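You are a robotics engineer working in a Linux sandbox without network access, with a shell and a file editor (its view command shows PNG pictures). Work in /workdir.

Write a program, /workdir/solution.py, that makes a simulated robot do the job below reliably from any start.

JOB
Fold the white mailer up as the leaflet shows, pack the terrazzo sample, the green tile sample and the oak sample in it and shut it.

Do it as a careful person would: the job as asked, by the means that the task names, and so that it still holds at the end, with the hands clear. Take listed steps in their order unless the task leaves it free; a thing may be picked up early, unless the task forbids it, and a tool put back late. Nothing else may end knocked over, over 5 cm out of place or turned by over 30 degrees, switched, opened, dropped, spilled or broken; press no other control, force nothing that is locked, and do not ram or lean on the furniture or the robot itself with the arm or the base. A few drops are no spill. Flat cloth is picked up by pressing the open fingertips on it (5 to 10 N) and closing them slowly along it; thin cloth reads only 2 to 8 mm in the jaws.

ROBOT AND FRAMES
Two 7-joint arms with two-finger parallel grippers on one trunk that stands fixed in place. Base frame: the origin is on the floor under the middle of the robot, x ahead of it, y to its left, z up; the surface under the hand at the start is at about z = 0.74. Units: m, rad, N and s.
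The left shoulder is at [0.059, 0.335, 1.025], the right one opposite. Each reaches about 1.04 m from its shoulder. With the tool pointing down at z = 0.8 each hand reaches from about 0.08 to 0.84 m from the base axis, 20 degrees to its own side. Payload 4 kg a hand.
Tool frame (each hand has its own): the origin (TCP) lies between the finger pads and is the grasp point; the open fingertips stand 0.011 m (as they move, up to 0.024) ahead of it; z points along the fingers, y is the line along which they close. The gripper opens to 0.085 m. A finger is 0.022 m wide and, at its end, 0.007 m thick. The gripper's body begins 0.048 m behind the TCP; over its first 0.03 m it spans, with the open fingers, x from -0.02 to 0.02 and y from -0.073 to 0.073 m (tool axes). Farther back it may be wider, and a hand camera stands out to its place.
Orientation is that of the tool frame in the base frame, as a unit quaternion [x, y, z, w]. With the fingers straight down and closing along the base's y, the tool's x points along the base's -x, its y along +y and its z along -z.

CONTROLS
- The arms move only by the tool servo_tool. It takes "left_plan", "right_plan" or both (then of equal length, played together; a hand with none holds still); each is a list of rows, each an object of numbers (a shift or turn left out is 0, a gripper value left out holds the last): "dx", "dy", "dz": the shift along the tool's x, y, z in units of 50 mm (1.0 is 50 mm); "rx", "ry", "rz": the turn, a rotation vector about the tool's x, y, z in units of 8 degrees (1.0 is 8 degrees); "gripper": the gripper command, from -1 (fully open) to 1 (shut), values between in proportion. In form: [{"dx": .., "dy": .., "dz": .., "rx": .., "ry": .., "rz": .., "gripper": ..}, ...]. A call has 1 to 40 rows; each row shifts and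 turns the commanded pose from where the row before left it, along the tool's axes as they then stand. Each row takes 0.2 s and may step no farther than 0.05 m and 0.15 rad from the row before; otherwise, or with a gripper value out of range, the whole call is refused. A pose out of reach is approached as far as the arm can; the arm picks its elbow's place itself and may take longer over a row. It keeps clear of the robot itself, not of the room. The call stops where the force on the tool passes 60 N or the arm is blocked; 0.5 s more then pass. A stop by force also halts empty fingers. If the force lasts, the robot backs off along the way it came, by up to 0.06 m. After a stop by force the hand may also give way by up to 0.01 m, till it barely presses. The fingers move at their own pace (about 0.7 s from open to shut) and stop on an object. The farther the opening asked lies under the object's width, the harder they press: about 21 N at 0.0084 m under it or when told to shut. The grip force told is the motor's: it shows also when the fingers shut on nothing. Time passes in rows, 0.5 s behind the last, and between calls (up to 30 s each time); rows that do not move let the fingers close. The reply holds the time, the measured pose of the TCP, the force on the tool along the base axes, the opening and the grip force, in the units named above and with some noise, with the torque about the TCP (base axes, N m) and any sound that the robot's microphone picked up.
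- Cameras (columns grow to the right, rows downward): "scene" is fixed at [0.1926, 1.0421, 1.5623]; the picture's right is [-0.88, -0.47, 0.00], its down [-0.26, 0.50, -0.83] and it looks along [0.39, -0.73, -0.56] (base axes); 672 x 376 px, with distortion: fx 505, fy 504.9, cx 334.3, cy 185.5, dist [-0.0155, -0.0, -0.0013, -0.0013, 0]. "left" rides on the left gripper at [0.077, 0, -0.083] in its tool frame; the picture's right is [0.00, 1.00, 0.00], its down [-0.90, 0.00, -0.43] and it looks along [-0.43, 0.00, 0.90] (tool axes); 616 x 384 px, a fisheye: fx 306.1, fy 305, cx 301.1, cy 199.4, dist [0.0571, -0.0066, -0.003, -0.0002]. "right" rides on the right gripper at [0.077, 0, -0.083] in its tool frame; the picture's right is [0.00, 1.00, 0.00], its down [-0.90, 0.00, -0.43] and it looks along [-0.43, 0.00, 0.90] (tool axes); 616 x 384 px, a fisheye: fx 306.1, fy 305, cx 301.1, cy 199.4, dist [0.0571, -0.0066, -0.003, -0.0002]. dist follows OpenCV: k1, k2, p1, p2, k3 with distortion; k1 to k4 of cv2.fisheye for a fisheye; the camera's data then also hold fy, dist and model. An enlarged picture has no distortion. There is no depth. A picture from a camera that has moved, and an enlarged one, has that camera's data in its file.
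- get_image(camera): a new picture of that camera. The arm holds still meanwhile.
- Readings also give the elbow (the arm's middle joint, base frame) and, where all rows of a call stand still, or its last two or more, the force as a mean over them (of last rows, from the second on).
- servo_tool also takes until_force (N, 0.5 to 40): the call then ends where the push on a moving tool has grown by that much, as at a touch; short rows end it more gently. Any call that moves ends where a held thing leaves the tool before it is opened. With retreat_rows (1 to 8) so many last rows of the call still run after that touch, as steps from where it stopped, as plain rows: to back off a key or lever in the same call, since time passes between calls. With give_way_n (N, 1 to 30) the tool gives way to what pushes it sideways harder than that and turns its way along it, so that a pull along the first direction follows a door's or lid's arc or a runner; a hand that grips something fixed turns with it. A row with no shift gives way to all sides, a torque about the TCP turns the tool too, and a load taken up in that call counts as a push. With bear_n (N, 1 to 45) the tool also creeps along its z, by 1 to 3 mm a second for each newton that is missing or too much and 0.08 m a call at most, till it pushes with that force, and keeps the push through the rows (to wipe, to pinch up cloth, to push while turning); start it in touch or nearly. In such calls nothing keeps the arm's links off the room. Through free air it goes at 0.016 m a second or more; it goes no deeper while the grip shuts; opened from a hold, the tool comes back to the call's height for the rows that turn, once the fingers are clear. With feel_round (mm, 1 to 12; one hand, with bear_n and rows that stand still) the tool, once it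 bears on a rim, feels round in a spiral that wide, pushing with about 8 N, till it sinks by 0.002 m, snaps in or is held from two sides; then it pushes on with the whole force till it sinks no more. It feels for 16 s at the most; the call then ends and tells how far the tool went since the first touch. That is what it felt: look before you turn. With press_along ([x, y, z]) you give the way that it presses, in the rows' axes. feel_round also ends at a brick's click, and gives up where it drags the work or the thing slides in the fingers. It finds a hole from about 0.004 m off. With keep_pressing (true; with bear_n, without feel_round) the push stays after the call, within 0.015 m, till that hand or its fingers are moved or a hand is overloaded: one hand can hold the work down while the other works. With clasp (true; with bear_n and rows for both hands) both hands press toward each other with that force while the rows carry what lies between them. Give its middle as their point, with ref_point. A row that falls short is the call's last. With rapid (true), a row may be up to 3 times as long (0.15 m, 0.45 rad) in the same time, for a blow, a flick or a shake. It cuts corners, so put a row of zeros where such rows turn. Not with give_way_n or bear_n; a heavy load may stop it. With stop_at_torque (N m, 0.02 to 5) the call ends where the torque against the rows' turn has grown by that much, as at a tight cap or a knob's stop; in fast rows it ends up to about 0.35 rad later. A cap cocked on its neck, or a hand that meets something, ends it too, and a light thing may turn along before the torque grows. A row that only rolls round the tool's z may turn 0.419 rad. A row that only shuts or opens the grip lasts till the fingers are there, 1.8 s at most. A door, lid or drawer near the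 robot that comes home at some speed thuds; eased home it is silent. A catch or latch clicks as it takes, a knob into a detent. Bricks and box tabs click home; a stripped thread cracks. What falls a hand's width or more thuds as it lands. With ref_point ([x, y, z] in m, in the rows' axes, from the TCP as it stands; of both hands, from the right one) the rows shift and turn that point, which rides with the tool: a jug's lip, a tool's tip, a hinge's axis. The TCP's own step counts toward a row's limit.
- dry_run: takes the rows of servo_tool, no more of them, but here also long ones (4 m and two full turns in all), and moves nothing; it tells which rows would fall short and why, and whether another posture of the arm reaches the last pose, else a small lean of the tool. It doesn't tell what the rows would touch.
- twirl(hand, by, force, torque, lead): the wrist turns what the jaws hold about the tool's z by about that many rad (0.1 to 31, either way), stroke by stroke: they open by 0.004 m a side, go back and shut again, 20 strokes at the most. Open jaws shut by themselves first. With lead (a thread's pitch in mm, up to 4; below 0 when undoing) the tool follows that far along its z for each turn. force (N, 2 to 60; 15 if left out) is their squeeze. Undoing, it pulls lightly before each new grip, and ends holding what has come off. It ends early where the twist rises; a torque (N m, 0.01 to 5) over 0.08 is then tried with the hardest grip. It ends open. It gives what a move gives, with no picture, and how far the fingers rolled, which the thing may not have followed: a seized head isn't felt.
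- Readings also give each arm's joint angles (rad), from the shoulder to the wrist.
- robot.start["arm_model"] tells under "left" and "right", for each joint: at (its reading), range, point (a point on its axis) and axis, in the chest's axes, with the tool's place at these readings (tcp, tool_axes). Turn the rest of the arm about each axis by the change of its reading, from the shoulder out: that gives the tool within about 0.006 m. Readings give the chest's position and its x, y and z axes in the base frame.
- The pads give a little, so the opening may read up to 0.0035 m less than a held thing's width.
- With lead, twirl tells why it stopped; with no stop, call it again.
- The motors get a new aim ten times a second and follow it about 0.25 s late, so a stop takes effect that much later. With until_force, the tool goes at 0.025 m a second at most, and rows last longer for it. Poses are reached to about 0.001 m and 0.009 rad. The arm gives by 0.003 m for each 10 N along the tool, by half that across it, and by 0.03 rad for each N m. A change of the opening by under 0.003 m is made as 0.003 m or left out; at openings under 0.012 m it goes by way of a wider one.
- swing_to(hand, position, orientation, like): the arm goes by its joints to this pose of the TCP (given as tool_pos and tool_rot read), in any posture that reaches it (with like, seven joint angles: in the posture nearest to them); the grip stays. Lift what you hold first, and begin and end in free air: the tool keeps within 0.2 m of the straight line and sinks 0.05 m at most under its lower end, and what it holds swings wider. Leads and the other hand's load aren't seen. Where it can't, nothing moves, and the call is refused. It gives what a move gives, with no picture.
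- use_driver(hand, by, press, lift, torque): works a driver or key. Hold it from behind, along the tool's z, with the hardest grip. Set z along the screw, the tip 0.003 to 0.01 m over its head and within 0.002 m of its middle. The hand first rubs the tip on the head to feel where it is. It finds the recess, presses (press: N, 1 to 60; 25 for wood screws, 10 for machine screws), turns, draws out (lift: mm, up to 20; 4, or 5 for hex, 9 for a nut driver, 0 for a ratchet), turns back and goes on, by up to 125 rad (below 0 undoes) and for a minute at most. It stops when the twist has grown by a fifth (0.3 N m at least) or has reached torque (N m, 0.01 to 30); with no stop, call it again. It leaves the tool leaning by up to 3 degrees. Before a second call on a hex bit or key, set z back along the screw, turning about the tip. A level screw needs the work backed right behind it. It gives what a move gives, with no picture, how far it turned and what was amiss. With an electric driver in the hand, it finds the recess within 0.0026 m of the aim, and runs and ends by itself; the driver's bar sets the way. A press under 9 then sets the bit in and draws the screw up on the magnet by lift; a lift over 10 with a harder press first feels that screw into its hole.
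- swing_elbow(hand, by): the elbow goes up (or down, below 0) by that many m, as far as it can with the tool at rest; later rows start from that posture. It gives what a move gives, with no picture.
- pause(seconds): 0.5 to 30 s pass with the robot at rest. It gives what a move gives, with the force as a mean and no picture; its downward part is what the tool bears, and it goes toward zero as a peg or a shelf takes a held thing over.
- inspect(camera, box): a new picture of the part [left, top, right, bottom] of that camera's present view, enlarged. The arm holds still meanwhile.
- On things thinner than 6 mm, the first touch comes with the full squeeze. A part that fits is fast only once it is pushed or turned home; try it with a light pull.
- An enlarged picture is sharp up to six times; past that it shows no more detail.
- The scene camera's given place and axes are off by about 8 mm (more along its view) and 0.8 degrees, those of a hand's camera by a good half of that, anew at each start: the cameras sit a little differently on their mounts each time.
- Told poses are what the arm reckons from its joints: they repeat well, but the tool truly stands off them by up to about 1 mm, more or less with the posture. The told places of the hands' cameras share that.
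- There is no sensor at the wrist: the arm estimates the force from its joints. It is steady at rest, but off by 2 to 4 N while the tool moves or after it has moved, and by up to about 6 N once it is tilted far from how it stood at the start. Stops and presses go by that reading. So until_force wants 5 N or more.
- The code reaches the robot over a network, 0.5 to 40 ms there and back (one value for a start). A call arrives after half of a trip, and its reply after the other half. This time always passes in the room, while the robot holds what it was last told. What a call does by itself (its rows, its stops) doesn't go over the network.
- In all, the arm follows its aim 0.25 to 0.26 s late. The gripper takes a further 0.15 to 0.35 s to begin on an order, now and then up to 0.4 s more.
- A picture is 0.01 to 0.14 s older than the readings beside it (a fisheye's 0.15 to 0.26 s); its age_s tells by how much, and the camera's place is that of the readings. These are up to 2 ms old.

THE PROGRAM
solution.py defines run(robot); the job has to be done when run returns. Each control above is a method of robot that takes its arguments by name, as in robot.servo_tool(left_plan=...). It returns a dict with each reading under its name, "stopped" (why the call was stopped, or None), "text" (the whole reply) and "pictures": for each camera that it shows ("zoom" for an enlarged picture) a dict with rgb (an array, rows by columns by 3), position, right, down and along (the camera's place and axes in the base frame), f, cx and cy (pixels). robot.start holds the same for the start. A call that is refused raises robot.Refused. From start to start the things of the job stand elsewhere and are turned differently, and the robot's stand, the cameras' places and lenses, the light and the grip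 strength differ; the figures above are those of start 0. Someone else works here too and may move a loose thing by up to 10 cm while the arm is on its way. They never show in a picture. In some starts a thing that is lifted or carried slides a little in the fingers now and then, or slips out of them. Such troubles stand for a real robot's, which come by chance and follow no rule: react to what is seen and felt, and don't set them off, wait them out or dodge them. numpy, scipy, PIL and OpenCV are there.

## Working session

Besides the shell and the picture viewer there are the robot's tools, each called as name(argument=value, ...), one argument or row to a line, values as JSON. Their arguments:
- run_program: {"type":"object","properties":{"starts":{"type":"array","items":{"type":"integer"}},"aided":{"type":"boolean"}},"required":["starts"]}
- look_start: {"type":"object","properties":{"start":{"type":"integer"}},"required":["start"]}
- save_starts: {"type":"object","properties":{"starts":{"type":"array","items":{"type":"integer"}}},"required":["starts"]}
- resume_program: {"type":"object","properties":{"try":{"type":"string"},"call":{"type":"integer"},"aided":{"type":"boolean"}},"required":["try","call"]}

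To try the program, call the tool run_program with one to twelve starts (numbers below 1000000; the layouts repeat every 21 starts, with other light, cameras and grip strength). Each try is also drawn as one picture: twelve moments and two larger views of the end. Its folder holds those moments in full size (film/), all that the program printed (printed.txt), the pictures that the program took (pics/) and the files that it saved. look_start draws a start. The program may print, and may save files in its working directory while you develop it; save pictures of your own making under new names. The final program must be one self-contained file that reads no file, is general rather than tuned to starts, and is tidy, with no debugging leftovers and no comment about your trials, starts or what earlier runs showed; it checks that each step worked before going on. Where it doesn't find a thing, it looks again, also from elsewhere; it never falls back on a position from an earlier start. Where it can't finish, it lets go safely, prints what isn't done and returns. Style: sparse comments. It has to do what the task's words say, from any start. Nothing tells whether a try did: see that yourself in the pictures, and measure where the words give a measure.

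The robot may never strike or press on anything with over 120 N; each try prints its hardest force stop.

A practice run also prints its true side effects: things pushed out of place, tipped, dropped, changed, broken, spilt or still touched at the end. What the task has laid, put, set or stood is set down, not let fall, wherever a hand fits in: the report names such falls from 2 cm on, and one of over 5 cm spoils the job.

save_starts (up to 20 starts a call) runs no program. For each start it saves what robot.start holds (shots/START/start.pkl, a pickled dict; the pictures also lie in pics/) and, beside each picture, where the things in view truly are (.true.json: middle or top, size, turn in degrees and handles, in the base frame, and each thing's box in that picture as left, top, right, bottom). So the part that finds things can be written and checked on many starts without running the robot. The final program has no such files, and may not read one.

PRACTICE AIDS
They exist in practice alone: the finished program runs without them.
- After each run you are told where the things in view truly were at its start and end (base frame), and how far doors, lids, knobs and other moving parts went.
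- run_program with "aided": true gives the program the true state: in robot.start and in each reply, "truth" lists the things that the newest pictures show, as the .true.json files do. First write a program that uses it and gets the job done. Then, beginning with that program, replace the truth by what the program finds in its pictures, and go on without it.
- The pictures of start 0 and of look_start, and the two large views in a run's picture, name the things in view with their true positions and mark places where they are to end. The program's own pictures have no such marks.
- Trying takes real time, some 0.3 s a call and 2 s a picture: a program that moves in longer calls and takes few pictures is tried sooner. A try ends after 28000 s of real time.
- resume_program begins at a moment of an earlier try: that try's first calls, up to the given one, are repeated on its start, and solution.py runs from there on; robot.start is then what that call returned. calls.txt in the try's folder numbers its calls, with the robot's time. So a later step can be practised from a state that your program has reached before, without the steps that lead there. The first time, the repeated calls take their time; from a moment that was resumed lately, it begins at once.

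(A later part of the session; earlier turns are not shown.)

```bash
cd /workdir && cat src/e_moves.py src/f_steps.py
```

```text
# ---------------------------------------------------------------- hands and eyes on the mailer

GIVE, SPLAY = 0.58, 0.14  # mm per N of push: the arm gives along it, and would slide away from its shoulder


def lowest(pose):
    return min((pose.p + pose.R @ vec(x, y, reach(pose.opening)))[2]
               for x in (-11, 11) for y in (-pose.opening / 2 - 5, pose.opening / 2 + 5))


def resting(x, y, R, opening, height=CARD):
    """The pose in which the fingertips just touch a level face."""
    pose = tip_at((x, y, height), R, opening)
    return pose.shifted(0, 0, height - lowest(pose))


def pressing(pose, side, force):
    """The aim (base frame) that makes a resting hand push straight down."""
    return pose.shifted(*(-force * (GIVE * EZ + SPLAY * lifted(unit(from_shoulder(pose.p, side))))))


def hooked(edge, outward, R, opening, finger, depth):
    """The pose in which a finger's inner face lies behind a panel's edge and overlaps it by depth."""
    steep = finger * R[:, 1] @ outward > 0
    return tip_at(edge + depth * (R[:, 2] if steep else -outward), R, opening, finger)


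AHEAD = Place(0, 0, -90, TABLE_Z)
LOOKING_BACK = tip_at((200, 600, 320), axes(-EZ, EY), 85)
OVERVIEWS = [tip_at((210, 490, 440), axes((0, .14, -1), -EY), 85),
             tip_at((340, 560, 380), axes((.1, .35, -1), -EY), 85),
             tip_at((150, 450, 380), axes((-.1, -.1, -1), -EY), 85)]
HOME = tip_at((200, -40, 210), axes(-EZ, -EY), 85)
LOOKS = [tip_at((230, 10, 240), axes((-sin(40), 0, -cos(40)), -EY), 85),
         tip_at((130, -30, 235), axes((-.25, .14, -1), -EY), 85)]
ON_FLAP = resting(200, 0, axes((-.2, 0, -1), -EY), 0)
ON_BASE = resting(20, 2, axes((-.05, .27, -1), -EY), 0)
ON_WALL = resting(87.5, -15, axes((-.3, 0, -1), -EY), 0, 72.3)
BACKSTOP = tip_at((25, 64, 35), axes((-.72, -.33, -.6), EY))


class Bench:
    """M is the mailer's place and angles are those of its creases, as last seen.

    changed holds the least, the likely and the greatest angle of each crease that was worked since then.
    Poses on the mailer are given for the right hand, in the mailer's frame.
    """

    def __init__(self, robot):
        self.rig = Rig(robot)
        self.eyes = Eyes(self.rig)
        self.M, self.angles, self.changed = None, dict.fromkeys(list(PANELS)[1:], 0), {}

    def shape(self):
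        return Shape(self.M, self.angles)

    def placed(self, side, pose):
        return self.M(pose.mirrored(side))

    def go(self, side, *poses, **options):
        self.rig.go(side, *[self.placed(side, pose) for pose in poses], **options)

    def hover(self, side, *poses, **options):
        """Goes through free air to where a fine move begins."""
        self.go(side, *poses, **options)
        self.rig.settle(side)

    def both(self, *poses, **options):
        self.rig.move({side: [self.placed(side, pose) for pose in poses] for side in HAND}, **options)

    def views_from(self, place, *poses, sides=HAND):
        views = []
        for pose in poses:
            with suppress(Trouble):
                self.rig.move({side: [place(pose.mirrored(side))] for side in sides})
            views += self.eyes.views(sides)
        return views

    def look(self, sides=HAND):
        """Finds the mailer's place and angles anew, and brings the hands home."""
        self.withdraw(list(filter(self.rig.wrist_flipped, sides)))
        ranges = {name: (angle - 12, angle + 12) for name in ('front', 'back') for angle in [self.angles[name]]
                  if angle > 30 and not self.shape().latched(1)}
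        if self.angles['back'] > 30:
            ranges['lid'] = self.angles['lid'] - 15, self.angles['lid'] + 15
        ranges.update({name: (low, high) for name, (low, _, high) in self.changed.items()})
        guess = self.shape().bent({name: likely for name, (_, likely, _) in self.changed.items()})
        views = []
        for shift in (0, 0, 0), (50, -20, 100):
            views += self.views_from(self.M, *[pose.shifted(*shift) for pose in LOOKS], sides=sides)
            shape, match = find(views, guess, ranges)
            if match > .2:
                self.M, self.angles, self.changed = shape.place, shape.angles, {}
                self.record('look %.2f' % match, views, guess=guess, ranges=ranges)  #dev
                with suppress(Trouble):
                    self.rig.move({side: [self.placed(side, HOME)] for side in sides})
                return
        self.record('lost %.2f' % match, views, guess=guess, ranges=ranges)  #dev
        raise Trouble('the mailer was not found')

    def confirm(self, views):
        """Checks that the mailer is still where it was seen."""
        seen, match = find(views, self.shape(), {})
        self.record('confirm %.2f %.0f %.1f' % (match, seen.support(views), seen.place.distance(self.M)), views)  #dev
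        if match > .3 and not seen.place.near(self.M, 12, 6):
            raise Trouble('the mailer has moved')

    def withdraw(self, sides=HAND):
        """Lets go of whatever the hands hold or touch, and lifts them clear."""
        ways = {}
        for side in sides:
            self.rig.settle(side)
            free = self.rig.pose(side)
            free = free.opened(min(free.opening + 25, 85))
            back = free.backed(70)
            out = from_shoulder(back.p, side)
            inward = -unit(out) * max(np.linalg.norm(out) - 600, 0)
            ways[side] = [free] * 5, [back], [back.shifted(*inward, max(TABLE_Z + 340 - back.tip()[2], 0))]
        for leg in range(3):
            for side in sides:
                with suppress(Trouble):
                    self.rig.go(side, *ways[side][leg], pace=15)
        for side in sides:
            self.rig.swing(side, AHEAD(OVERVIEWS[0].mirrored(side)))

    def press(self, side, pose, force, above=130):
        self.go(side, pose.backed(above) if above > 5 else pose.shifted(0, 0, above))
        self.rig.approach({side: self.placed(side, pose.shifted(0, 0, min(above, 5)))})
        self.rig.settle(side)
        self.rig.go(side, pressing(self.placed(side, pose), side, force), pace=5)

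    def release(self, side, pose):
        self.go(side, pose.shifted(0, 0, 4), pace=6)
        self.go(side, pose.backed(130), HOME)

    @contextmanager
    def holding(self, side, pose, force):
        self.press(side, pose, force)
        self.confirm(self.eyes.views([-side]))
        yield
        self.release(side, pose)

    @contextmanager
    def backing(self):
        """The left hand stands behind the box."""
        way = [HOME, BACKSTOP.shifted(170, 30, 110), BACKSTOP.shifted(90, 30, 20), BACKSTOP.shifted(0, 12, 0)]
        self.hover(-1, *way)
        self.go(-1, BACKSTOP, pace=4)
        yield
        self.go(-1, *way[::-1])

    def pinch(self, *sides):
        self.rig.move({side: [self.rig.aim[side].opened(0)] * 6 for side in sides})
        if not all(self.rig.holds(side, CARD / 2) for side in sides):
            raise Trouble('the fingers missed the card')


# ---------------------------------------------------------------- folding

EARS = {-1: 'front ear', 1: 'back ear'}
LATCHED = {'outer': 90, 'top': 92, 'inner': 88, 'front ear': 90, 'back ear': 90}
ASTRIDE = axes((0, sin(24), -cos(24)), -EY)


class Folder(Bench):
    """The folds. Card springs back, so each is taken well past its angle and held there for a while."""

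    def raise_front(self, failures):
        R, start = axes((-.3, sin(25), -cos(25)), -EX), max(self.angles['front'] - 5, 0)

        def at(a, out=0):
            outward = vec(0, -cos(a), sin(a))
            return hooked(on_panel('front', {'front': a}, 55, -120.3) + out * outward, outward, R, 40, -1, 12)

        with self.holding(-1, resting(20, 30, axes((-.2, 0, -1), EY), 0), 30):
            self.go(1, at(start, 8).shifted(0, 0, 100))
            self.rig.approach({1: self.M(at(start, 8))})
            self.changed = {'front': (0, 85, 110), **{('front ear', side): (-40, -15, 20) for side in HAND}}
            self.go(1, *[at(a, -4) for a in sweep(start, max(start, 30), 10)], pace=5)
            self.go(1, *[at(a) for a in sweep(max(start, 40), 152, 7)], pace=8)
            self.note('front')  #dev
            self.rig.pause(8 + 6 * failures)
            self.go(1, *[at(a) for a in sweep(145, 75, 10)], at(72).shifted(0, 0, 70), HOME, pace=20)

    def lift_back(self, preload):
        """Starts the back wall's fold by friction on the slanted edge of a wing."""
        n, start = unit((20.5, 59.5, 0)), max(self.angles['back'] - 3, 0)
        R = axes(-EZ * cos(6) - n * sin(6), np.cross(n, EZ))

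        def at(a, out):
            edge = on_panel('back', {'back': a}, *(vec(105, 205.1, 0) + out * n)[:2])
            return tip_at(edge + min(out, 0) * .22 * EZ, R, 85, np.sign(R[:, 1] @ n))

        self.hover(1, at(start, 7).shifted(-60, -60, 70), at(start, 7).shifted(0, 0, 25), at(start, 7).shifted(0, 0, 6))
        self.changed = {'back': (0, 45, 75)}
        self.go(1, at(start, 7), at(start, -preload), pace=3)
        self.go(1, *[at(a, np.interp(a, [36, 65], [-preload, -2])) for a in sweep(start + 3, 108, 3)], pace=10)
        self.note('108')  #dev
        self.rig.pause(3)
        self.go(1, *[at(a, -2) for a in sweep(100, 40, 10)], at(36, 25), at(36, 25).shifted(30, 0, 80))

    @staticmethod
    def behind_wing(a, out=0):
        R, outward = axes((-.25, -.15, -1), EX), vec(0, cos(a), sin(a))
        edge = on_panel('back', {'back': a}, np.interp(a, [105, 135], [103, 94]), 210) + out * outward
        return hooked(edge, outward, R, 85, np.sign(R[1, 1]), np.interp(a, [40, 105, 145], [25, 16, 56]))

    def raise_back(self, failures):
        on_base, at = resting(20, -23, axes((0, .2, -1), -EY), 0), self.behind_wing
        self.press(-1, on_base, 35)
        self.confirm(self.eyes.views([1]))
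        for preload in 7, 9, 11:
            if self.angles['back'] < 22:
                self.lift_back(preload)
                self.look([1])
        if self.angles['back'] < 22:
            raise Trouble('the back wall did not lift')
        # The holding hand stays just over the card, or the lid's weight would tip the blank over.
        self.go(-1, on_base.shifted(0, 0, 3), pace=5)
        self.press(-1, ON_FLAP, 40, 3)
        start = self.angles['back'] - 10
        self.hover(1, at(start, 20).shifted(20, -60, 110), at(start, 20).shifted(0, 0, 50), at(start, 14))
        self.changed = {'back': (0, 80, 110)}
        self.go(1, *[at(a) for a in sweep(start, 150, 5)], pace=15)
        self.note('back')  #dev
        self.rig.pause(8 + 6 * failures)
        self.go(1, *[at(a) for a in sweep(145, 65, 8)], at(62).shifted(100, 0, 0), HOME, pace=25)
        self.release(-1, ON_FLAP)

    def open_ears(self, side):
        return [end for end, ear in EARS.items() if self.angles[ear, side] < 72]

    def fold_ears(self, side, failures):
        """The push is low, or it would tip the wall inward and jam the ear on the base."""
        R = axes((-sin(52), 0, -cos(52)), -EY)
        with self.holding(-side, ON_FLAP, 40):
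            for end in self.open_ears(side):
                start, *way = (tip_at((x, end * y, 11.5), R) for x, y in (
                    (128, 90), (128, 66), (124, 48), (112, 33), (97, 24), (80, 21), (66, 22.5)))
                self.hover(side, start.shifted(55, 0, 45), start.shifted(10, 0, 8))
                self.changed[EARS[end], side] = -30, 87, 120
                self.go(side, start, *way, pace=6)
                self.note('ear')  #dev
                self.rig.pause(8 + 6 * failures)
                self.go(side, way[-2], way[-3].shifted(10, 0, 0), way[-3].shifted(70, 0, 45), pace=12)
            self.go(side, HOME)

    def curl_side(self, side, preload):
        """Bends the inner wall up by friction on its edge, so that a finger fits under it."""
        def at(a, out):
            lean = np.interp(a, [15, 60], [4, 25])
            R = axes((-sin(lean), 0, -cos(lean)), -EY)
            return tip_at((169.1 + (67.4 + out) * cos(a), -25, (67.4 + out) * sin(a) - .7), R, 60, np.sign(R[0, 1]))

        start = max(self.angles['inner', side] - 6, 0)
        self.hover(side, at(start, 9).shifted(0, 0, 60), at(start, 9).shifted(0, 0, 6))
        self.changed = {('inner', side): (0, 30, 70)}
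        self.go(side, at(start, 9), at(start, -preload), pace=3)
        self.note('preload')  #dev
        self.go(side, *[at(a, np.interp(a, [20, 50], [-preload, -4])) for a in [2, 4, 7, *sweep(11, 68, 4)] if a > start],
                pace=10)
        self.note('curled')  #dev
        self.rig.pause(2)
        self.go(side, *[at(a, -3) for a in sweep(62, 34, 7)], at(30, 25), at(30, 25).shifted(0, 0, 80))

    def curled(self, side):
        return on_panel(('inner', side), self.angles, side * 236.5, 0)[2] > 22

    def hook_side(self, side):
        R = axes((-sin(42), 0, -cos(42)), -EY)
        outer, top, inner = (self.angles[part, side] for part in ('outer', 'top', 'inner'))

        def at(a, out=0):
            angles = {('outer', 1): a, ('top', 1): top, ('inner', 1): inner}
            outward = vec(cos(a + top + inner), 0, sin(a + top + inner))
            edge = on_panel(('inner', 1), angles, 236.5 + out, -20)
            return hooked(edge, outward, R, 48, np.sign(R[0, 1]), np.interp(a - outer, [0, 20], [16, 24]))

        self.hover(side, at(outer, 25).shifted(0, 0, 50), at(outer, 25).shifted(0, 0, -9))
        self.go(side, at(outer, 3))
        self.changed = {('outer', side): (0, 40, 80), ('inner', side): (0, 30, 70)}
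        self.note('hook')  #dev
        self.go(side, *[at(a, -2 * (a < 32)) for a in sweep(outer, 96, 4)], pace=10)
        self.note('side')  #dev
        self.rig.pause(3)
        self.go(side, *[at(a) for a in sweep(90, 35, 10)], at(28, 45), at(28, 45).shifted(20, 0, 60), HOME)

    def raise_side(self, side, failures):
        with self.holding(-side, ON_BASE, 25):
            for preload in 5, 6, 7:
                if not self.curled(side):
                    self.curl_side(side, preload)
                    self.look([side])
            if self.curled(side):
                self.hook_side(side)

    def straighten_walls(self, more):
        before, at = tip_at((30, -90, 50), axes((0, .3, -1), -EY)), self.behind_wing
        self.hover(1, before.shifted(0, 0, 60), before)
        self.go(1, before.shifted(0, 28 + more, 0), pace=5)
        self.go(1, before, before.shifted(0, 0, 100))
        self.hover(1, at(60, 30).shifted(0, -100, 80), at(60, 30).shifted(0, 0, 50), at(60, 30))
        self.go(1, *[at(a) for a in sweep(60, 98 + more, 5)], pace=15)
        self.go(1, *[at(a) for a in sweep(95, 75, 5)], at(72, 40), HOME, pace=20)

    def roll_side(self, side):
        """Rolls the inner wall over the ears, and ends with the fingers astride both walls."""
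        def at(x, z, opening=60):
            return tip_at((x, 18, z), ASTRIDE, opening, -np.sign(ASTRIDE[0, 1]))

        def leaning(a):
            Q, crease, pose = turn(EY, 90 - a), vec(SIDE_X, 0, CARD / 2), at(44, 62, 56)
            return Pose(crease + Q @ (pose.p - crease), Q @ pose.R, pose.opening)

        outer, top, inner = (self.angles[part, side] for part in ('outer', 'top', 'inner'))
        self.changed = {('outer', side): (20, 70, 95), ('top', side): (0, 40, 70), ('inner', side): (0, 70, 120)}
        if top + inner < 80:
            self.hover(side, at(235, 190), at(235, 64))
            self.go(side, at(200, 59), at(160, 82), at(125, 102), at(100, 112), at(75, 112), at(55, 99), at(46, 82),
                    at(44, 66, 55), pace=10)
        else:
            self.hover(side, leaning(outer - 5).backed(70))
            self.go(side, *[leaning(a) for a in sweep(outer - 5, 90, 5)], pace=8)
        self.go(side, at(47, 52, 52), at(52, 40, 46), pace=6)
        self.go(side, *[tip_at((96 - w / 2, 18, np.interp(w, [12, 43], [26, 39])), ASTRIDE, w)
                        for w in sweep(43, 13.5, 3.2)], pace=3)
        self.changed.update({('top', side): (35, 50, 70), ('inner', side): (60, 80, 120)})

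    def seat_tab(self, side):
        """The palm pushes the tab into its slot, and a click tells. A hard pinch would brake it."""
        def at(z, opening, x=90.0):
            return tip_at((x, 18, z), ASTRIDE, opening)

        clicks = self.rig.clicks
        for opening in 8.5, 7, 9.2, 5:
            self.go(side, at(17, self.rig.aim[side].opening), *[at(17, 13.5)] * 4, pace=4)
            self.go(side, *[at(17, opening)] * 7)
            x = side * self.M.local(self.rig.pose(side).tip())[0]
            with suppress(Trouble):
                for force in 32, 40, 47:
                    if self.rig.clicks == clicks:
                        self.rig.go(side, pressing(self.placed(side, at(12, opening, x)), side, force), pace=3)
                        self.note('o%.1f F%d g%.0f' % (opening, force, self.rig.read(side, 'grip_force')))  #dev
            if self.rig.clicks > clicks:
                break
        self.rig.pause(3)
        self.go(side, at(14, opening, x), *[at(14, 40, x)] * 4, pace=5)
        self.go(side, at(150, 40, x).shifted(0, -30, 0), HOME)
        return self.rig.clicks > clicks

    def latch_side(self, side, failures):
        first = not self.shape().latched(-side)
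        with self.holding(-side, *((ON_FLAP, 40) if first else (ON_WALL, 15))):
            if first:
                self.straighten_walls(3 * failures)
                self.note('straight')  #dev
            self.roll_side(side)
            if self.seat_tab(side):
                self.angles.update({(part, side): angle for part, angle in LATCHED.items()}, front=89, back=89)
                self.changed = {}

    def bend_by_tuck(self, point, R, gape, lid, tuck, dwell):
        """Takes the tuck flap from its side, turns it and the lid to these angles and lets them spring back."""
        def at(angles, opening):
            angles = {**self.angles, 'lid': angles[0], 'tuck': angles[1]}
            return riding(tip_at((*point, CARD / 2), R, opening), 'tuck', angles)

        start, end = vec(self.angles['lid'], self.angles['tuck']), vec(lid, tuck)
        rest = start + .62 * (end - start - np.clip(end - start, -12, 12))
        self.hover(1, at(start, gape).backed(70))
        self.go(1, at(start, gape), pace=15)
        self.pinch(1)
        self.go(1, *[at(angles, 0) for angles in np.linspace(start, end, 20)], pace=10)
        self.note('bent')  #dev
        self.rig.pause(dwell)
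        self.go(1, *[at(angles, 0) for angles in np.linspace(end, rest, 10)], pace=10)
        self.go(1, *[at(rest, 30)] * 4, at(rest, 30).backed(70), HOME)

    def lay_lid_back(self, failures):
        with self.holding(-1, ON_WALL, 15):
            self.changed = {'lid': (-45, -20, 15)}
            self.bend_by_tuck((52, 250), axes((-cos(20), -sin(20), 0), EY), 60, -45 - 5 * failures, 0, 4)

    def wings_in(self):
        return self.angles['lid'] > 15 and all(self.angles['wing', side] > 77 for side in HAND)

    def fold_wings(self, failures):
        """Folds both wings in and carries the lid forward by them, till the side walls hold them."""
        def at(lid, wing, opening=0, out=0):
            pose = tip_at((117 + out, 183 + out / 5, CARD / 2), axes((-sin(8), -cos(8), 0), -EX), opening)
            return riding(pose, ('wing', 1), {'back': self.angles['back'], 'lid': lid, ('wing', 1): wing})

        def each(path, **options):
            self.rig.move({side: [self.placed(side, pose) for pose in path(self.angles['wing', side])]
                           for side in HAND}, **options)

        lid, low = self.angles['lid'], 50 + failures
        each(lambda wing: [at(lid, wing, 40, 75 * cos(wing)).backed(70 * sin(wing))], pace=20)
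        self.rig.settle(*HAND)
        each(lambda wing: [at(lid, wing, 40)], pace=20)
        self.changed = {'lid': (-30, 25, 70), ('wing', 1): (0, 84, 110), ('wing', -1): (0, 84, 110)}
        self.pinch(*HAND)
        each(lambda wing: [at(lid * (1 - t), wing + (94 - wing) * t) for t in np.linspace(0, 1, 17)], pace=10)
        self.note('wings')  #dev
        self.both(*[at(a, np.interp(a, [20, 40], [94, 91])) for a in sweep(0, low, 3)], pace=10)
        self.note('lowered')  #dev
        self.rig.pause(8 + 6 * failures)
        self.both(*[at(a, 91) for a in sweep(low, 38, 3)], *[at(38, 90, 16)] * 4)
        self.both(at(38, 90, 16).backed(40), pace=10)
        self.both(at(38, 90, 16).backed(40).shifted(60, 0, 50), HOME)

    @staticmethod
    def on_corner(lid, tuck, clear=0):
        """One finger lies on the tuck flap, the other is clear of the lid by that many degrees."""
        angles = {'back': 90, 'lid': lid, 'tuck': tuck}
        p = on_panel('tuck', angles, 15, 260)
        q = min((on_panel('lid', angles, 15, y) for y in range(130, 220)), key=lambda q: abs(np.linalg.norm(q - p) - 46))
        R = turn(EX, clear) @ axes(np.cross(q - p, EX), -EX)
        return tip_at(p, R, 46, -np.sign(R[1, 1]))

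    @staticmethod
    def on_lid(a, lean=0, opening=70):
        R = axes((0, sin(lean), -cos(lean)), -EX)
        return tip_at(on_panel('lid', {'back': 90, 'lid': a}, 15, 171), R, opening, np.sign(R[1, 1]))

    def feed_tuck(self, bend):
        """Squeezes the tuck flap toward the lid and lowers both till it is behind the front wall."""
        at, lid, tuck = self.on_corner, self.angles['back'] + self.angles['lid'] - 90, self.angles['tuck']
        self.hover(1, at(lid, tuck, 12).backed(70), at(lid, tuck, 12).backed(15))
        self.go(1, *[at(lid + (46 - lid) * t, tuck + (bend - tuck) * t, 12 - 12 * t ** 3) for t in np.linspace(0, 1, 16)],
                pace=4)
        self.note('squeezed')  #dev
        self.go(1, *[at(a, np.interp(a, [54, 65], [bend, 122])) for a in sweep(46, 65, 2)], pace=4)
        self.note('entered')  #dev
        lean = np.degrees(np.arcsin(at(65, 122).R[1, 2]))
        self.go(1, *[self.on_lid(65 + 10 * t, lean * (1 - t), 46 + 24 * t) for t in np.linspace(0, 1, 8)], pace=4)
        self.note('opened')  #dev

    def shut_lid(self, failures):
        if self.angles['lid'] < 45 and not self.wings_in():
            self.fold_wings(failures)
            self.look()
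        tucked = self.angles['lid'] > 56 and self.angles['tuck'] > 80
        with self.backing():
            if not tucked and (self.angles['tuck'] < 38 or self.angles['lid'] > 48):
                self.changed = {'lid': (-20, 30, 70), 'tuck': (0, 49, 90)}
                self.bend_by_tuck((58, 265), axes(-EX, -EY), 26 if self.angles['lid'] > 48 else 60,
                                  min(self.angles['lid'], 28), 92, 8)
                self.look([1])
            if not tucked and (self.angles['tuck'] < 30 or self.angles['lid'] > 53):
                raise Trouble('the tuck flap is not ready to go in')
            self.changed = {'lid': (0, 91, 100), 'tuck': (30, 89, 110)}
            if tucked:
                self.hover(1, self.on_lid(60).shifted(0, 0, 60))
            else:
                self.feed_tuck(126 + 3 * failures)
            self.go(1, *[self.on_lid(a) for a in sweep(75, 97 + failures, 3)], pace=4)
            self.note('pressed')  #dev
            self.rig.pause(10)
            self.go(1, self.on_lid(90).shifted(0, 0, 30), pace=5)
            self.go(1, HOME)
```

```bash
cd /workdir && cat src/g_job.py; cat dev/dev.py dev/common.py dev/x0.py; cat dev/s
```

```text
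# ---------------------------------------------------------------- the job


class Job(Folder):
    """goal is the mailer's place for the work. samples holds the places of those that are not packed yet."""

    def __init__(self, robot):
        super().__init__(robot)
        self.edge, self.goal, self.samples, self.stack = None, None, dict.fromkeys(SAMPLES), CARD

    def flat(self):
        return self.angles['front'] < 15

    def in_place(self):
        return self.M.near(self.goal, *((10, 3) if self.flat() else (45, 12)))

    def first_look(self):
        """The mailer is to lie square to the table's edge, with its front wall over it."""
        for side in HAND:
            self.rig.swing(side, AHEAD(OVERVIEWS[0].mirrored(side)))
        for pose in OVERVIEWS:
            views = self.views_from(AHEAD, LOOKING_BACK, pose)
            self.edge = table_edge(views)
            if self.edge and self.eyes.blank(views, calibrate=True):
                self.goal = Place(np.clip(480, self.edge + 62, self.edge + 85), 0, -90, TABLE_Z)
                self.record('first', views)  #dev
                return
        self.record('lost', views)  #dev
        raise Trouble("the blank or the table's edge was not found")

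    def survey(self):
        views = []
        for pose in OVERVIEWS:
            views += self.views_from(AHEAD, pose)
            mailer = self.eyes.blank(views) if self.flat() else self.shape()
            seen = mailer and {name: self.eyes.sample(name, views, mailer) for name in self.samples}
            if mailer and all(seen.values()):
                self.M, self.samples = mailer.place, seen
                self.record('survey', views)  #dev
                return
        self.record('lost', views)  #dev
        raise Trouble('the blank or a sample was not found')

    def calibrate(self):
        close_by = tip_at((140, 90, 190), axes(-EZ, EY), 85), LOOKS[1].shifted(0, 0, -40), LOOKS[0]
        views = self.views_from(self.M, *close_by)
        blank = self.eyes.blank(views, calibrate=True)
        self.M = blank.place if blank else self.M
        self.record('calibrated', views)  #dev
        return blank and self.in_place()

    def drag(self, ways, check):
        """Presses the fingertips on a thing and takes it along, if they do find it there."""
        def over(pose, up):
            return pose.backed(up * .7).shifted(0, 0, up * .3)

        self.rig.move({side: [over(way[0], 220), over(way[0], 100)] for side, way in ways.items()})
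        self.rig.approach({side: over(way[0], 6) for side, way in ways.items()})
        self.rig.move({side: [pressing(way[0], side, 14)] for side, way in ways.items()}, pace=4)
        self.feel('pressed')  #dev
        if any(self.rig.pose(side).p[2] < self.rig.aim[side].p[2] + 4 for side in ways):
            raise Trouble('the fingertips felt nothing')
        check()
        self.rig.move({side: [pressing(pose, side, 14) for pose in way] for side, way in ways.items()}, pace=12)
        self.feel('dragged')  #dev
        self.rig.move({side: [way[-1].shifted(0, 0, 5), over(way[-1], 220)] for side, way in ways.items()})

    def along(self, points, height, side):
        """Fingertip poses on a level face; the hand leans where it would not reach upright."""
        far = max(from_shoulder(points, side), key=np.linalg.norm)
        lean = np.degrees(np.arcsin(np.clip((np.linalg.norm(far) - 660) / 325, 0, .62)))
        R = axes(lifted(unit(far)) * sin(lean) - EZ * cos(lean), EX if self.flat() else -side * EY)
        return [resting(*point[:2], R, 0, TABLE_Z + height) for point in points]

    def slide(self, stroke):
        if self.flat():
            across = turn(EZ, -90 - stroke[0].toward(stroke[-1], .5).yaw) @ (100 * EX)
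            ways = {side: self.along([place.world(MIDDLE * EY + side * across) for place in stroke], CARD, side)
                    for side in HAND}
        else:
            ways = {side: [place(hold.mirrored(side)) for place in stroke] for side in HAND for hold in
                    [ON_WALL if self.shape().latched(side) else ON_BASE if self.curled(side) else ON_FLAP]}
        self.drag(ways, lambda: self.confirm(self.eyes.views()))
        self.M = stroke[-1]

    def next_move(self):
        """The next slide or drag toward a good layout, or None."""
        mailer = self.shape()
        if self.in_place():
            swept, names = [], [name for name in self.samples if not lies_well(name, self.samples, mailer)]
            if not names:
                return None
        else:
            strokes, swept, names = plan_slide(mailer, self.goal, self.samples)
            if not names:
                return lambda: self.slide(strokes[0])
        name, goal = plan_drag(names, self.samples, self.goal if swept else self.M, mailer.polygons(), swept, self.edge)
        start, side = self.samples[name].o, side_of(self.samples[name].o)
        print('drag', name, start, goal.o)  #dev
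        return lambda: self.drag({side: self.along([start, goal.o], SAMPLES[name][2], side)}, lambda: None)

    def arrange(self):
        """Brings the mailer to its place, and the samples out of the way but within reach."""
        for _ in range(20):
            self.survey()
            move = self.next_move()
            if move:
                self.attempt(move)
                if not self.flat():
                    self.look()
            elif not self.flat() or self.calibrate():
                self.both(HOME)
                return
        raise Trouble('the mailer and the samples could not be laid out')

    def attempt(self, action):
        try:
            action()
        except Trouble as trouble:
            print(f'Backing off: {trouble}.')
            self.withdraw()

    def achieve(self, action, done, tries=4):
        """Repeats an action, which is told how often it has failed, till it is seen to have worked."""
        for failures in range(tries):
            if self.samples and (failures or not self.in_place()):
                self.arrange()
            self.attempt(lambda: action(failures))
            self.look()
            if done():
                return
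            print('NOT DONE', failures)  #dev
        raise Trouble(f'{tries} tries did not work')

    @contextmanager
    def carrying(self, side, *way_back):
        """After a trouble, takes the sample back if the hand still has it."""
        try:
            yield
        except Trouble:
            if self.rig.holds(side, 3):
                self.rig.go(side, *way_back, pace=15, carrying=True)
            raise

    def take(self, name, side):
        place, width, mailer = self.samples[name], SAMPLES[name][1], self.shape()
        grip = grip_on(name, place, mailer).opened(85)
        lean = turn(np.cross(lifted(from_shoulder(grip.p, side)), EZ), 13)
        self.rig.go(side, tip_at(grip.tip() + 240 * EZ, lean @ grip.R, 85), grip.shifted(0, 0, 80))
        views = self.eyes.views([side])
        seen = self.eyes.sample(name, views, mailer) or place
        self.record('hover', views)  #dev
        if not seen.near(place, 15, 15, 180):
            raise Trouble(f'the {name} sample has moved')
        grip = grip_on(name, seen, mailer).opened(width + 26)
        self.rig.go(side, grip.shifted(0, 0, 30), pace=15)
        self.rig.approach({side: grip}, slack=2)
        grip = grip.opened(width - 9)
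        self.rig.go(side, *[grip] * 6)
        print('grip', self.rig.pose(side).opening, self.rig.read(side, 'grip_force'))  #dev
        if not self.rig.holds(side, 3) or self.rig.holds(side, 15):
            raise Trouble(f'the fingers missed the {name} sample')
        return grip

    def put_in(self, name, side):
        """Carries a sample round the lid, low over the table, and sets it on the stack."""
        grip, width = self.take(name, side), SAMPLES[name][1]

        def at(x, z, opening=width - 9):
            return self.placed(side, tip_at((x, -4, z), axes(-EZ, -EX), width).opened(opening))

        outward = side * max(300 - side * self.M.local(grip.p)[0], 0) * self.M.R @ EX
        way = [grip, grip.shifted(0, 0, 30), grip.shifted(*outward).shifted(0, 0, 30), at(300, 36)]
        with self.carrying(side, *way[2::-1]):
            self.rig.go(side, *way, pace=20, carrying=True)
            self.confirm(self.eyes.views([-side]))
            way, low = [at(300, 36), at(240, 100), at(0, 100)], max(25, self.stack + 7)
            with self.carrying(side, *way[::-1]):
                self.rig.go(side, *way, pace=20, carrying=True)
                self.rig.approach({side: at(0, low)}, slack=10, carrying=True)
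        self.note('down')  #dev
        self.rig.go(side, *[self.rig.aim[side].opened(width + 7)] * 4)
        self.rig.go(side, at(0, low + 25, width + 7), at(0, 125, width + 7), pace=10)
        self.go(side, HOME)

    def stack_grew(self):
        """Feels for the top of what lies in the box."""
        probe, before = resting(0, -4, axes(-EZ, -EY), 0), self.stack
        self.go(1, probe.shifted(0, 0, 130), probe.shifted(0, 0, 80))
        self.rig.approach({1: self.M(probe.shifted(0, 0, before - CARD))}, slack=80)
        self.stack = max(self.M.local(self.rig.pose(1).tip())[2], before)
        self.feel('stack %.1f' % self.stack)  #dev
        self.go(1, probe.shifted(0, 0, 130), HOME)
        return self.stack > before + 8

    def pack(self, name):
        self.arrange()
        self.achieve(lambda _: self.put_in(name, side_of(self.samples[name].o)), self.stack_grew, tries=6)
        del self.samples[name]

    def steps(self):
        """What is to be done, in the leaflet's order."""
        def step(action, done, *sides):
            return lambda: self.achieve(lambda failures: action(*sides, failures), lambda: done(*sides))

        yield 'find the blank', self.first_look
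        yield 'make room', self.arrange
        yield 'raise the front wall', step(self.raise_front, lambda: self.angles['front'] > 70)
        yield 'raise the back wall', step(self.raise_back, lambda: self.angles['back'] > 68)
        for side, hand in HAND.items():
            yield f'fold the {hand} ears in', step(self.fold_ears, lambda side: not self.open_ears(side), side)
        for side, hand in HAND.items():
            yield f'raise the {hand} wall', step(self.raise_side, lambda side: self.angles['outer', side] > 28, side)
            yield f'latch the {hand} wall', step(self.latch_side, lambda side: self.shape().latched(side), side)
        yield 'lay the lid back', step(self.lay_lid_back, lambda: self.angles['lid'] < -12)
        for name in SAMPLES:
            yield f'pack the {name} sample', lambda name=name: self.pack(name)
        yield 'fold the wings in', step(self.fold_wings, self.wings_in)
        yield 'shut the lid', step(self.shut_lid, lambda: self.angles['lid'] > 83)


def run(robot):
    job = Job(robot)
    steps = list(job.steps())
    for index, (_, step) in enumerate(steps):
        print('==', _)  #dev
        try:
            step()
        except (Trouble, robot.Refused) as trouble:
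            print(f'Stopped: {trouble}. Not done:', ', '.join(task for task, _ in steps[index:]))
            with suppress(robot.Refused):
                job.withdraw()
            return
    print('The mailer is folded, packed and shut.')

# ================= dev harness
import builtins, pickle, traceback
_log=open('log.txt','w')
def print(*a):
    _log.write(' '.join(map(str,a))+'\n'); _log.flush()
np.set_printoptions(precision=1,suppress=True,linewidth=200)
TRUTH={}; NCALL=[0]; LOOKLOG=[]
_call=Rig.call
def call(self,name,**a):
    r=_call(self,name,**a); NCALL[0]+=1
    if name=='get_image':
        for k in (r.get('truth') or []): TRUTH[k['name'].replace('white mailer ','')]=k
    elif name=='servo_tool': TRUTH['stale']=1
    bad=[l for l in r['text'].split('\n') if 'out of reach' in l or 'sound' in l or 'hear' in l or 'click' in l]
    if r['stopped'] or bad: print('   !! call',NCALL[0]+CALL0,name,r['stopped'],bad)
    return r
Rig.call=call
_vinit=View.__init__
def vinit(self,picture,side,mount):
    _vinit(self,picture,side,mount); self.call=NCALL[0]+CALL0
    self.meta={k:v for k,v in picture.items() if k!='rgb'}; self.png=cv2.imencode('.png',picture['rgb'])[1]
View.__init__=vinit
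_vs=Eyes.views; LASTV=[0]
def vs(self,*a,**k):
    if LASTV[0]<0 or NCALL[0]-LASTV[0]>2: TRUTH.clear()
    r=_vs(self,*a,**k); LASTV[0]=NCALL[0]; return r
Eyes.views=vs
TN={'front wall':'front','back wall':'back','lid':'lid','tuck flap':'tuck'}
for s,h in HAND.items():
    for a,b in (('front ear','front ear'),('back ear','back ear'),('lid wing','wing'),('outer wall','outer'),('wall top','top'),('inner wall','inner')): TN[h+' '+a]=(b,s)
PIV={'back wall':(0,51.6),'front wall':(0,-51.6),'left outer wall':(-93.3,0),'right outer wall':(93.3,0)}
def nm(n): return n if isinstance(n,str) else {'front ear':'fe','back ear':'be'}.get(n[0],n[0][0])+'RL'[n[1]<0]
KNOWN={}
def true_state():
    T=TRUTH; P=[]; Q=[]; m=T.get('white mailer')
    if m: P.append((0,0)); Q.append(m['centre'][:2])
    for k,v in PIV.items():
        if k in T: P.append(v); Q.append(T[k]['pivot'][:2])
    KNOWN.update({TN[k]:v['now'] for k,v in T.items() if k in TN})
    if len(P)<2-bool(m): return None,dict(KNOWN)
    P=np.array(P,float); Q=np.array(Q)*1000; p=P-P.mean(0); q=Q-Q.mean(0)
    a=np.degrees(np.arctan2((p[:,0]*q[:,1]-p[:,1]*q[:,0]).sum(),(p*q).sum()))
    if m: a=m['yaw']+(np.clip(wrap(a-m['yaw']),-.45,.45) if len(P)>2 else 0)
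    t=Q.mean(0)-turn(EZ,a)[:2,:2]@P.mean(0)
    return Place(t[0],t[1],a,740),dict(KNOWN)
def angs(A):
    o=[]
    for k in ('front','back','lid','tuck'):
        if abs(A.get(k,0))>=1: o.append('%s=%.0f'%(k[0] if k in('front','back') else k,A[k]))
    for k,t in (('front ear','fe'),('back ear','be'),('outer','o'),('top','t'),('inner','i'),('wing','w')):
        if max(abs(A.get((k,s),0)) for s in HAND)>=1: o.append('%s=%.0f/%.0f'%(t,A.get((k,1),0),A.get((k,-1),0)))
    return ' '.join(o)
def pl(M): return M and '(%.1f %.1f %.1f)'%(M.x,M.y,M.yaw)
def feel(self,tag):
    rig=self.rig; M=self.M
    print('#%d %.0fs'%(NCALL[0]+CALL0,rig.state['time_s']),tag,*['| %s %s o%.0f F%s j%s'%(HAND[s][0],M.local(rig.pose(s).tip()),rig.pose(s).opening,(M.R.T@rig.force(s)).round().astype(int),np.degrees(rig.read(s,'joint angles')[4:]).round().astype(int)) for s in HAND])
def note(self,tag):
    feel(self,tag)
    if NOTECAMS and self.rig.robot.start.get('truth') is not None:
        TRUTH.clear()
        for c in NOTECAMS: self.rig.picture(c)
        M,A=true_state(); print('      T',pl(M),' '.join('%s=%.0f'%(nm(TN[k]),v['now']) for k,v in TRUTH.items() if k in TN and abs(v['now']-self.angles[TN[k]])>3),'tilt',TRUTH.get('white mailer',{}).get('tilt'))
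def record(self,tag,views,guess=None,ranges=None):
    M,A=true_state(); S={k:(v['centre'],v['yaw'],v['tilt']) for k,v in TRUTH.items() if 'sample' in k}
    F={TN[k]:v['now'] for k,v in TRUTH.items() if k in TN}; E=self.M
    err=M and E and np.array([E.x-M.x,E.y-M.y,wrap(E.yaw-M.yaw)])
    print('#%d %.0fs'%(NCALL[0]+CALL0,self.rig.state['time_s']),tag.upper(),pl(E),'err',err,angs(self.angles),'| true:',' '.join('%s=%.0f'%(nm(k),v) for k,v in F.items() if abs(v-self.angles[k])>4),*(['%s%s'%(k[0],np.r_[np.array(v[0])*1000,v[1:]].round().astype(int)) for k,v in S.items()] if tag in('survey','hover','held') or self.angles['lid']<-5 else []))
    if tag in('calibrated',): print('   mounts',self.eyes.mounts,'edge',self.edge)
    LASTV[0]=-1
    with open('looks.pkl','ab') as f:
        pickle.dump(dict(tag=tag,call=NCALL[0]+CALL0,views=[(v.side,v.meta,v.png) for v in views],est=self.M and (self.M.x,self.M.y,self.M.yaw),angles=dict(self.angles),
            true=M and (M.x,M.y,M.yaw),true_angles=A,seen=list(TRUTH),samples=S,mounts={s:m.copy() for s,m in self.eyes.mounts.items()},white=dict(self.eyes.white),edge=self.edge,stack=self.stack,
            places={k:p and (p.x,p.y,p.yaw) for k,p in self.samples.items()},guess=guess and ((guess.place.x,guess.place.y,guess.place.yaw),guess.angles),ranges=ranges),f)
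def restore(robot):
    J=Job(robot); S=STATE; J.M=Place(*S['est'],740); J.angles.update(S['angles']); J.edge=S['edge']
    J.eyes.mounts={s:np.array(v) for s,v in S['mounts'].items()}; J.eyes.white={s:np.float32(v) for s,v in S['white'].items()}
    J.samples={k:v and Place(*v,740) for k,v in S['places'].items()}
    J.goal=Place(np.clip(480,J.edge+62,J.edge+85),0,-90,740); J.stack=S.get('stack',3)
    return J
def carry_on(robot,first):
    J=restore(robot); J.look(); S=list(J.steps()); Job.steps=lambda s:S[[n for n,_ in S].index(first):]
    globals()['Job']=lambda r:J; _run(robot)
NOTECAMS=('scene',)
Job.note=note; Job.feel=feel; Job.record=record
_run=run
def run(robot):
    try: main(robot)
    except Exception: print(traceback.format_exc())
def main(robot): _run(robot)


#!/bin/bash
# s RUN : short summary of the logs of a run number
for d in /workdir/runs/$1*; do echo "### $d"; grep -E '^(==|Backing|Stopped|NOT DONE|Traceback|The mailer|drag|#[0-9]+ [0-9]+s (LOST|o[0-9]|stack|108|curled))|!!' $d/log.txt | grep -v 'left the tool\|changed by as much as was asked; the commanded pose now lies on the row.s line, as far along as the tool got \[\]' | sed -E 's/\| r \[.*//; s/^#[0-9]+ [0-9]+s //; s/the force on the tool changed.*/touch)/; s/\[ */[/g' | cut -c1-130 | awk '{printf "%s; ", $0} END {print ""}' | sed 's/== //g; s/servo_tool None//g; s/  */ /g; s/ ;/;/g; s/ the / /g'; grep LOOK $d/log.txt | tail -1 | cut -c1-200; done
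```

```bash
cd /workdir && dev/b x0.py 0
```

```text
(no output)
```

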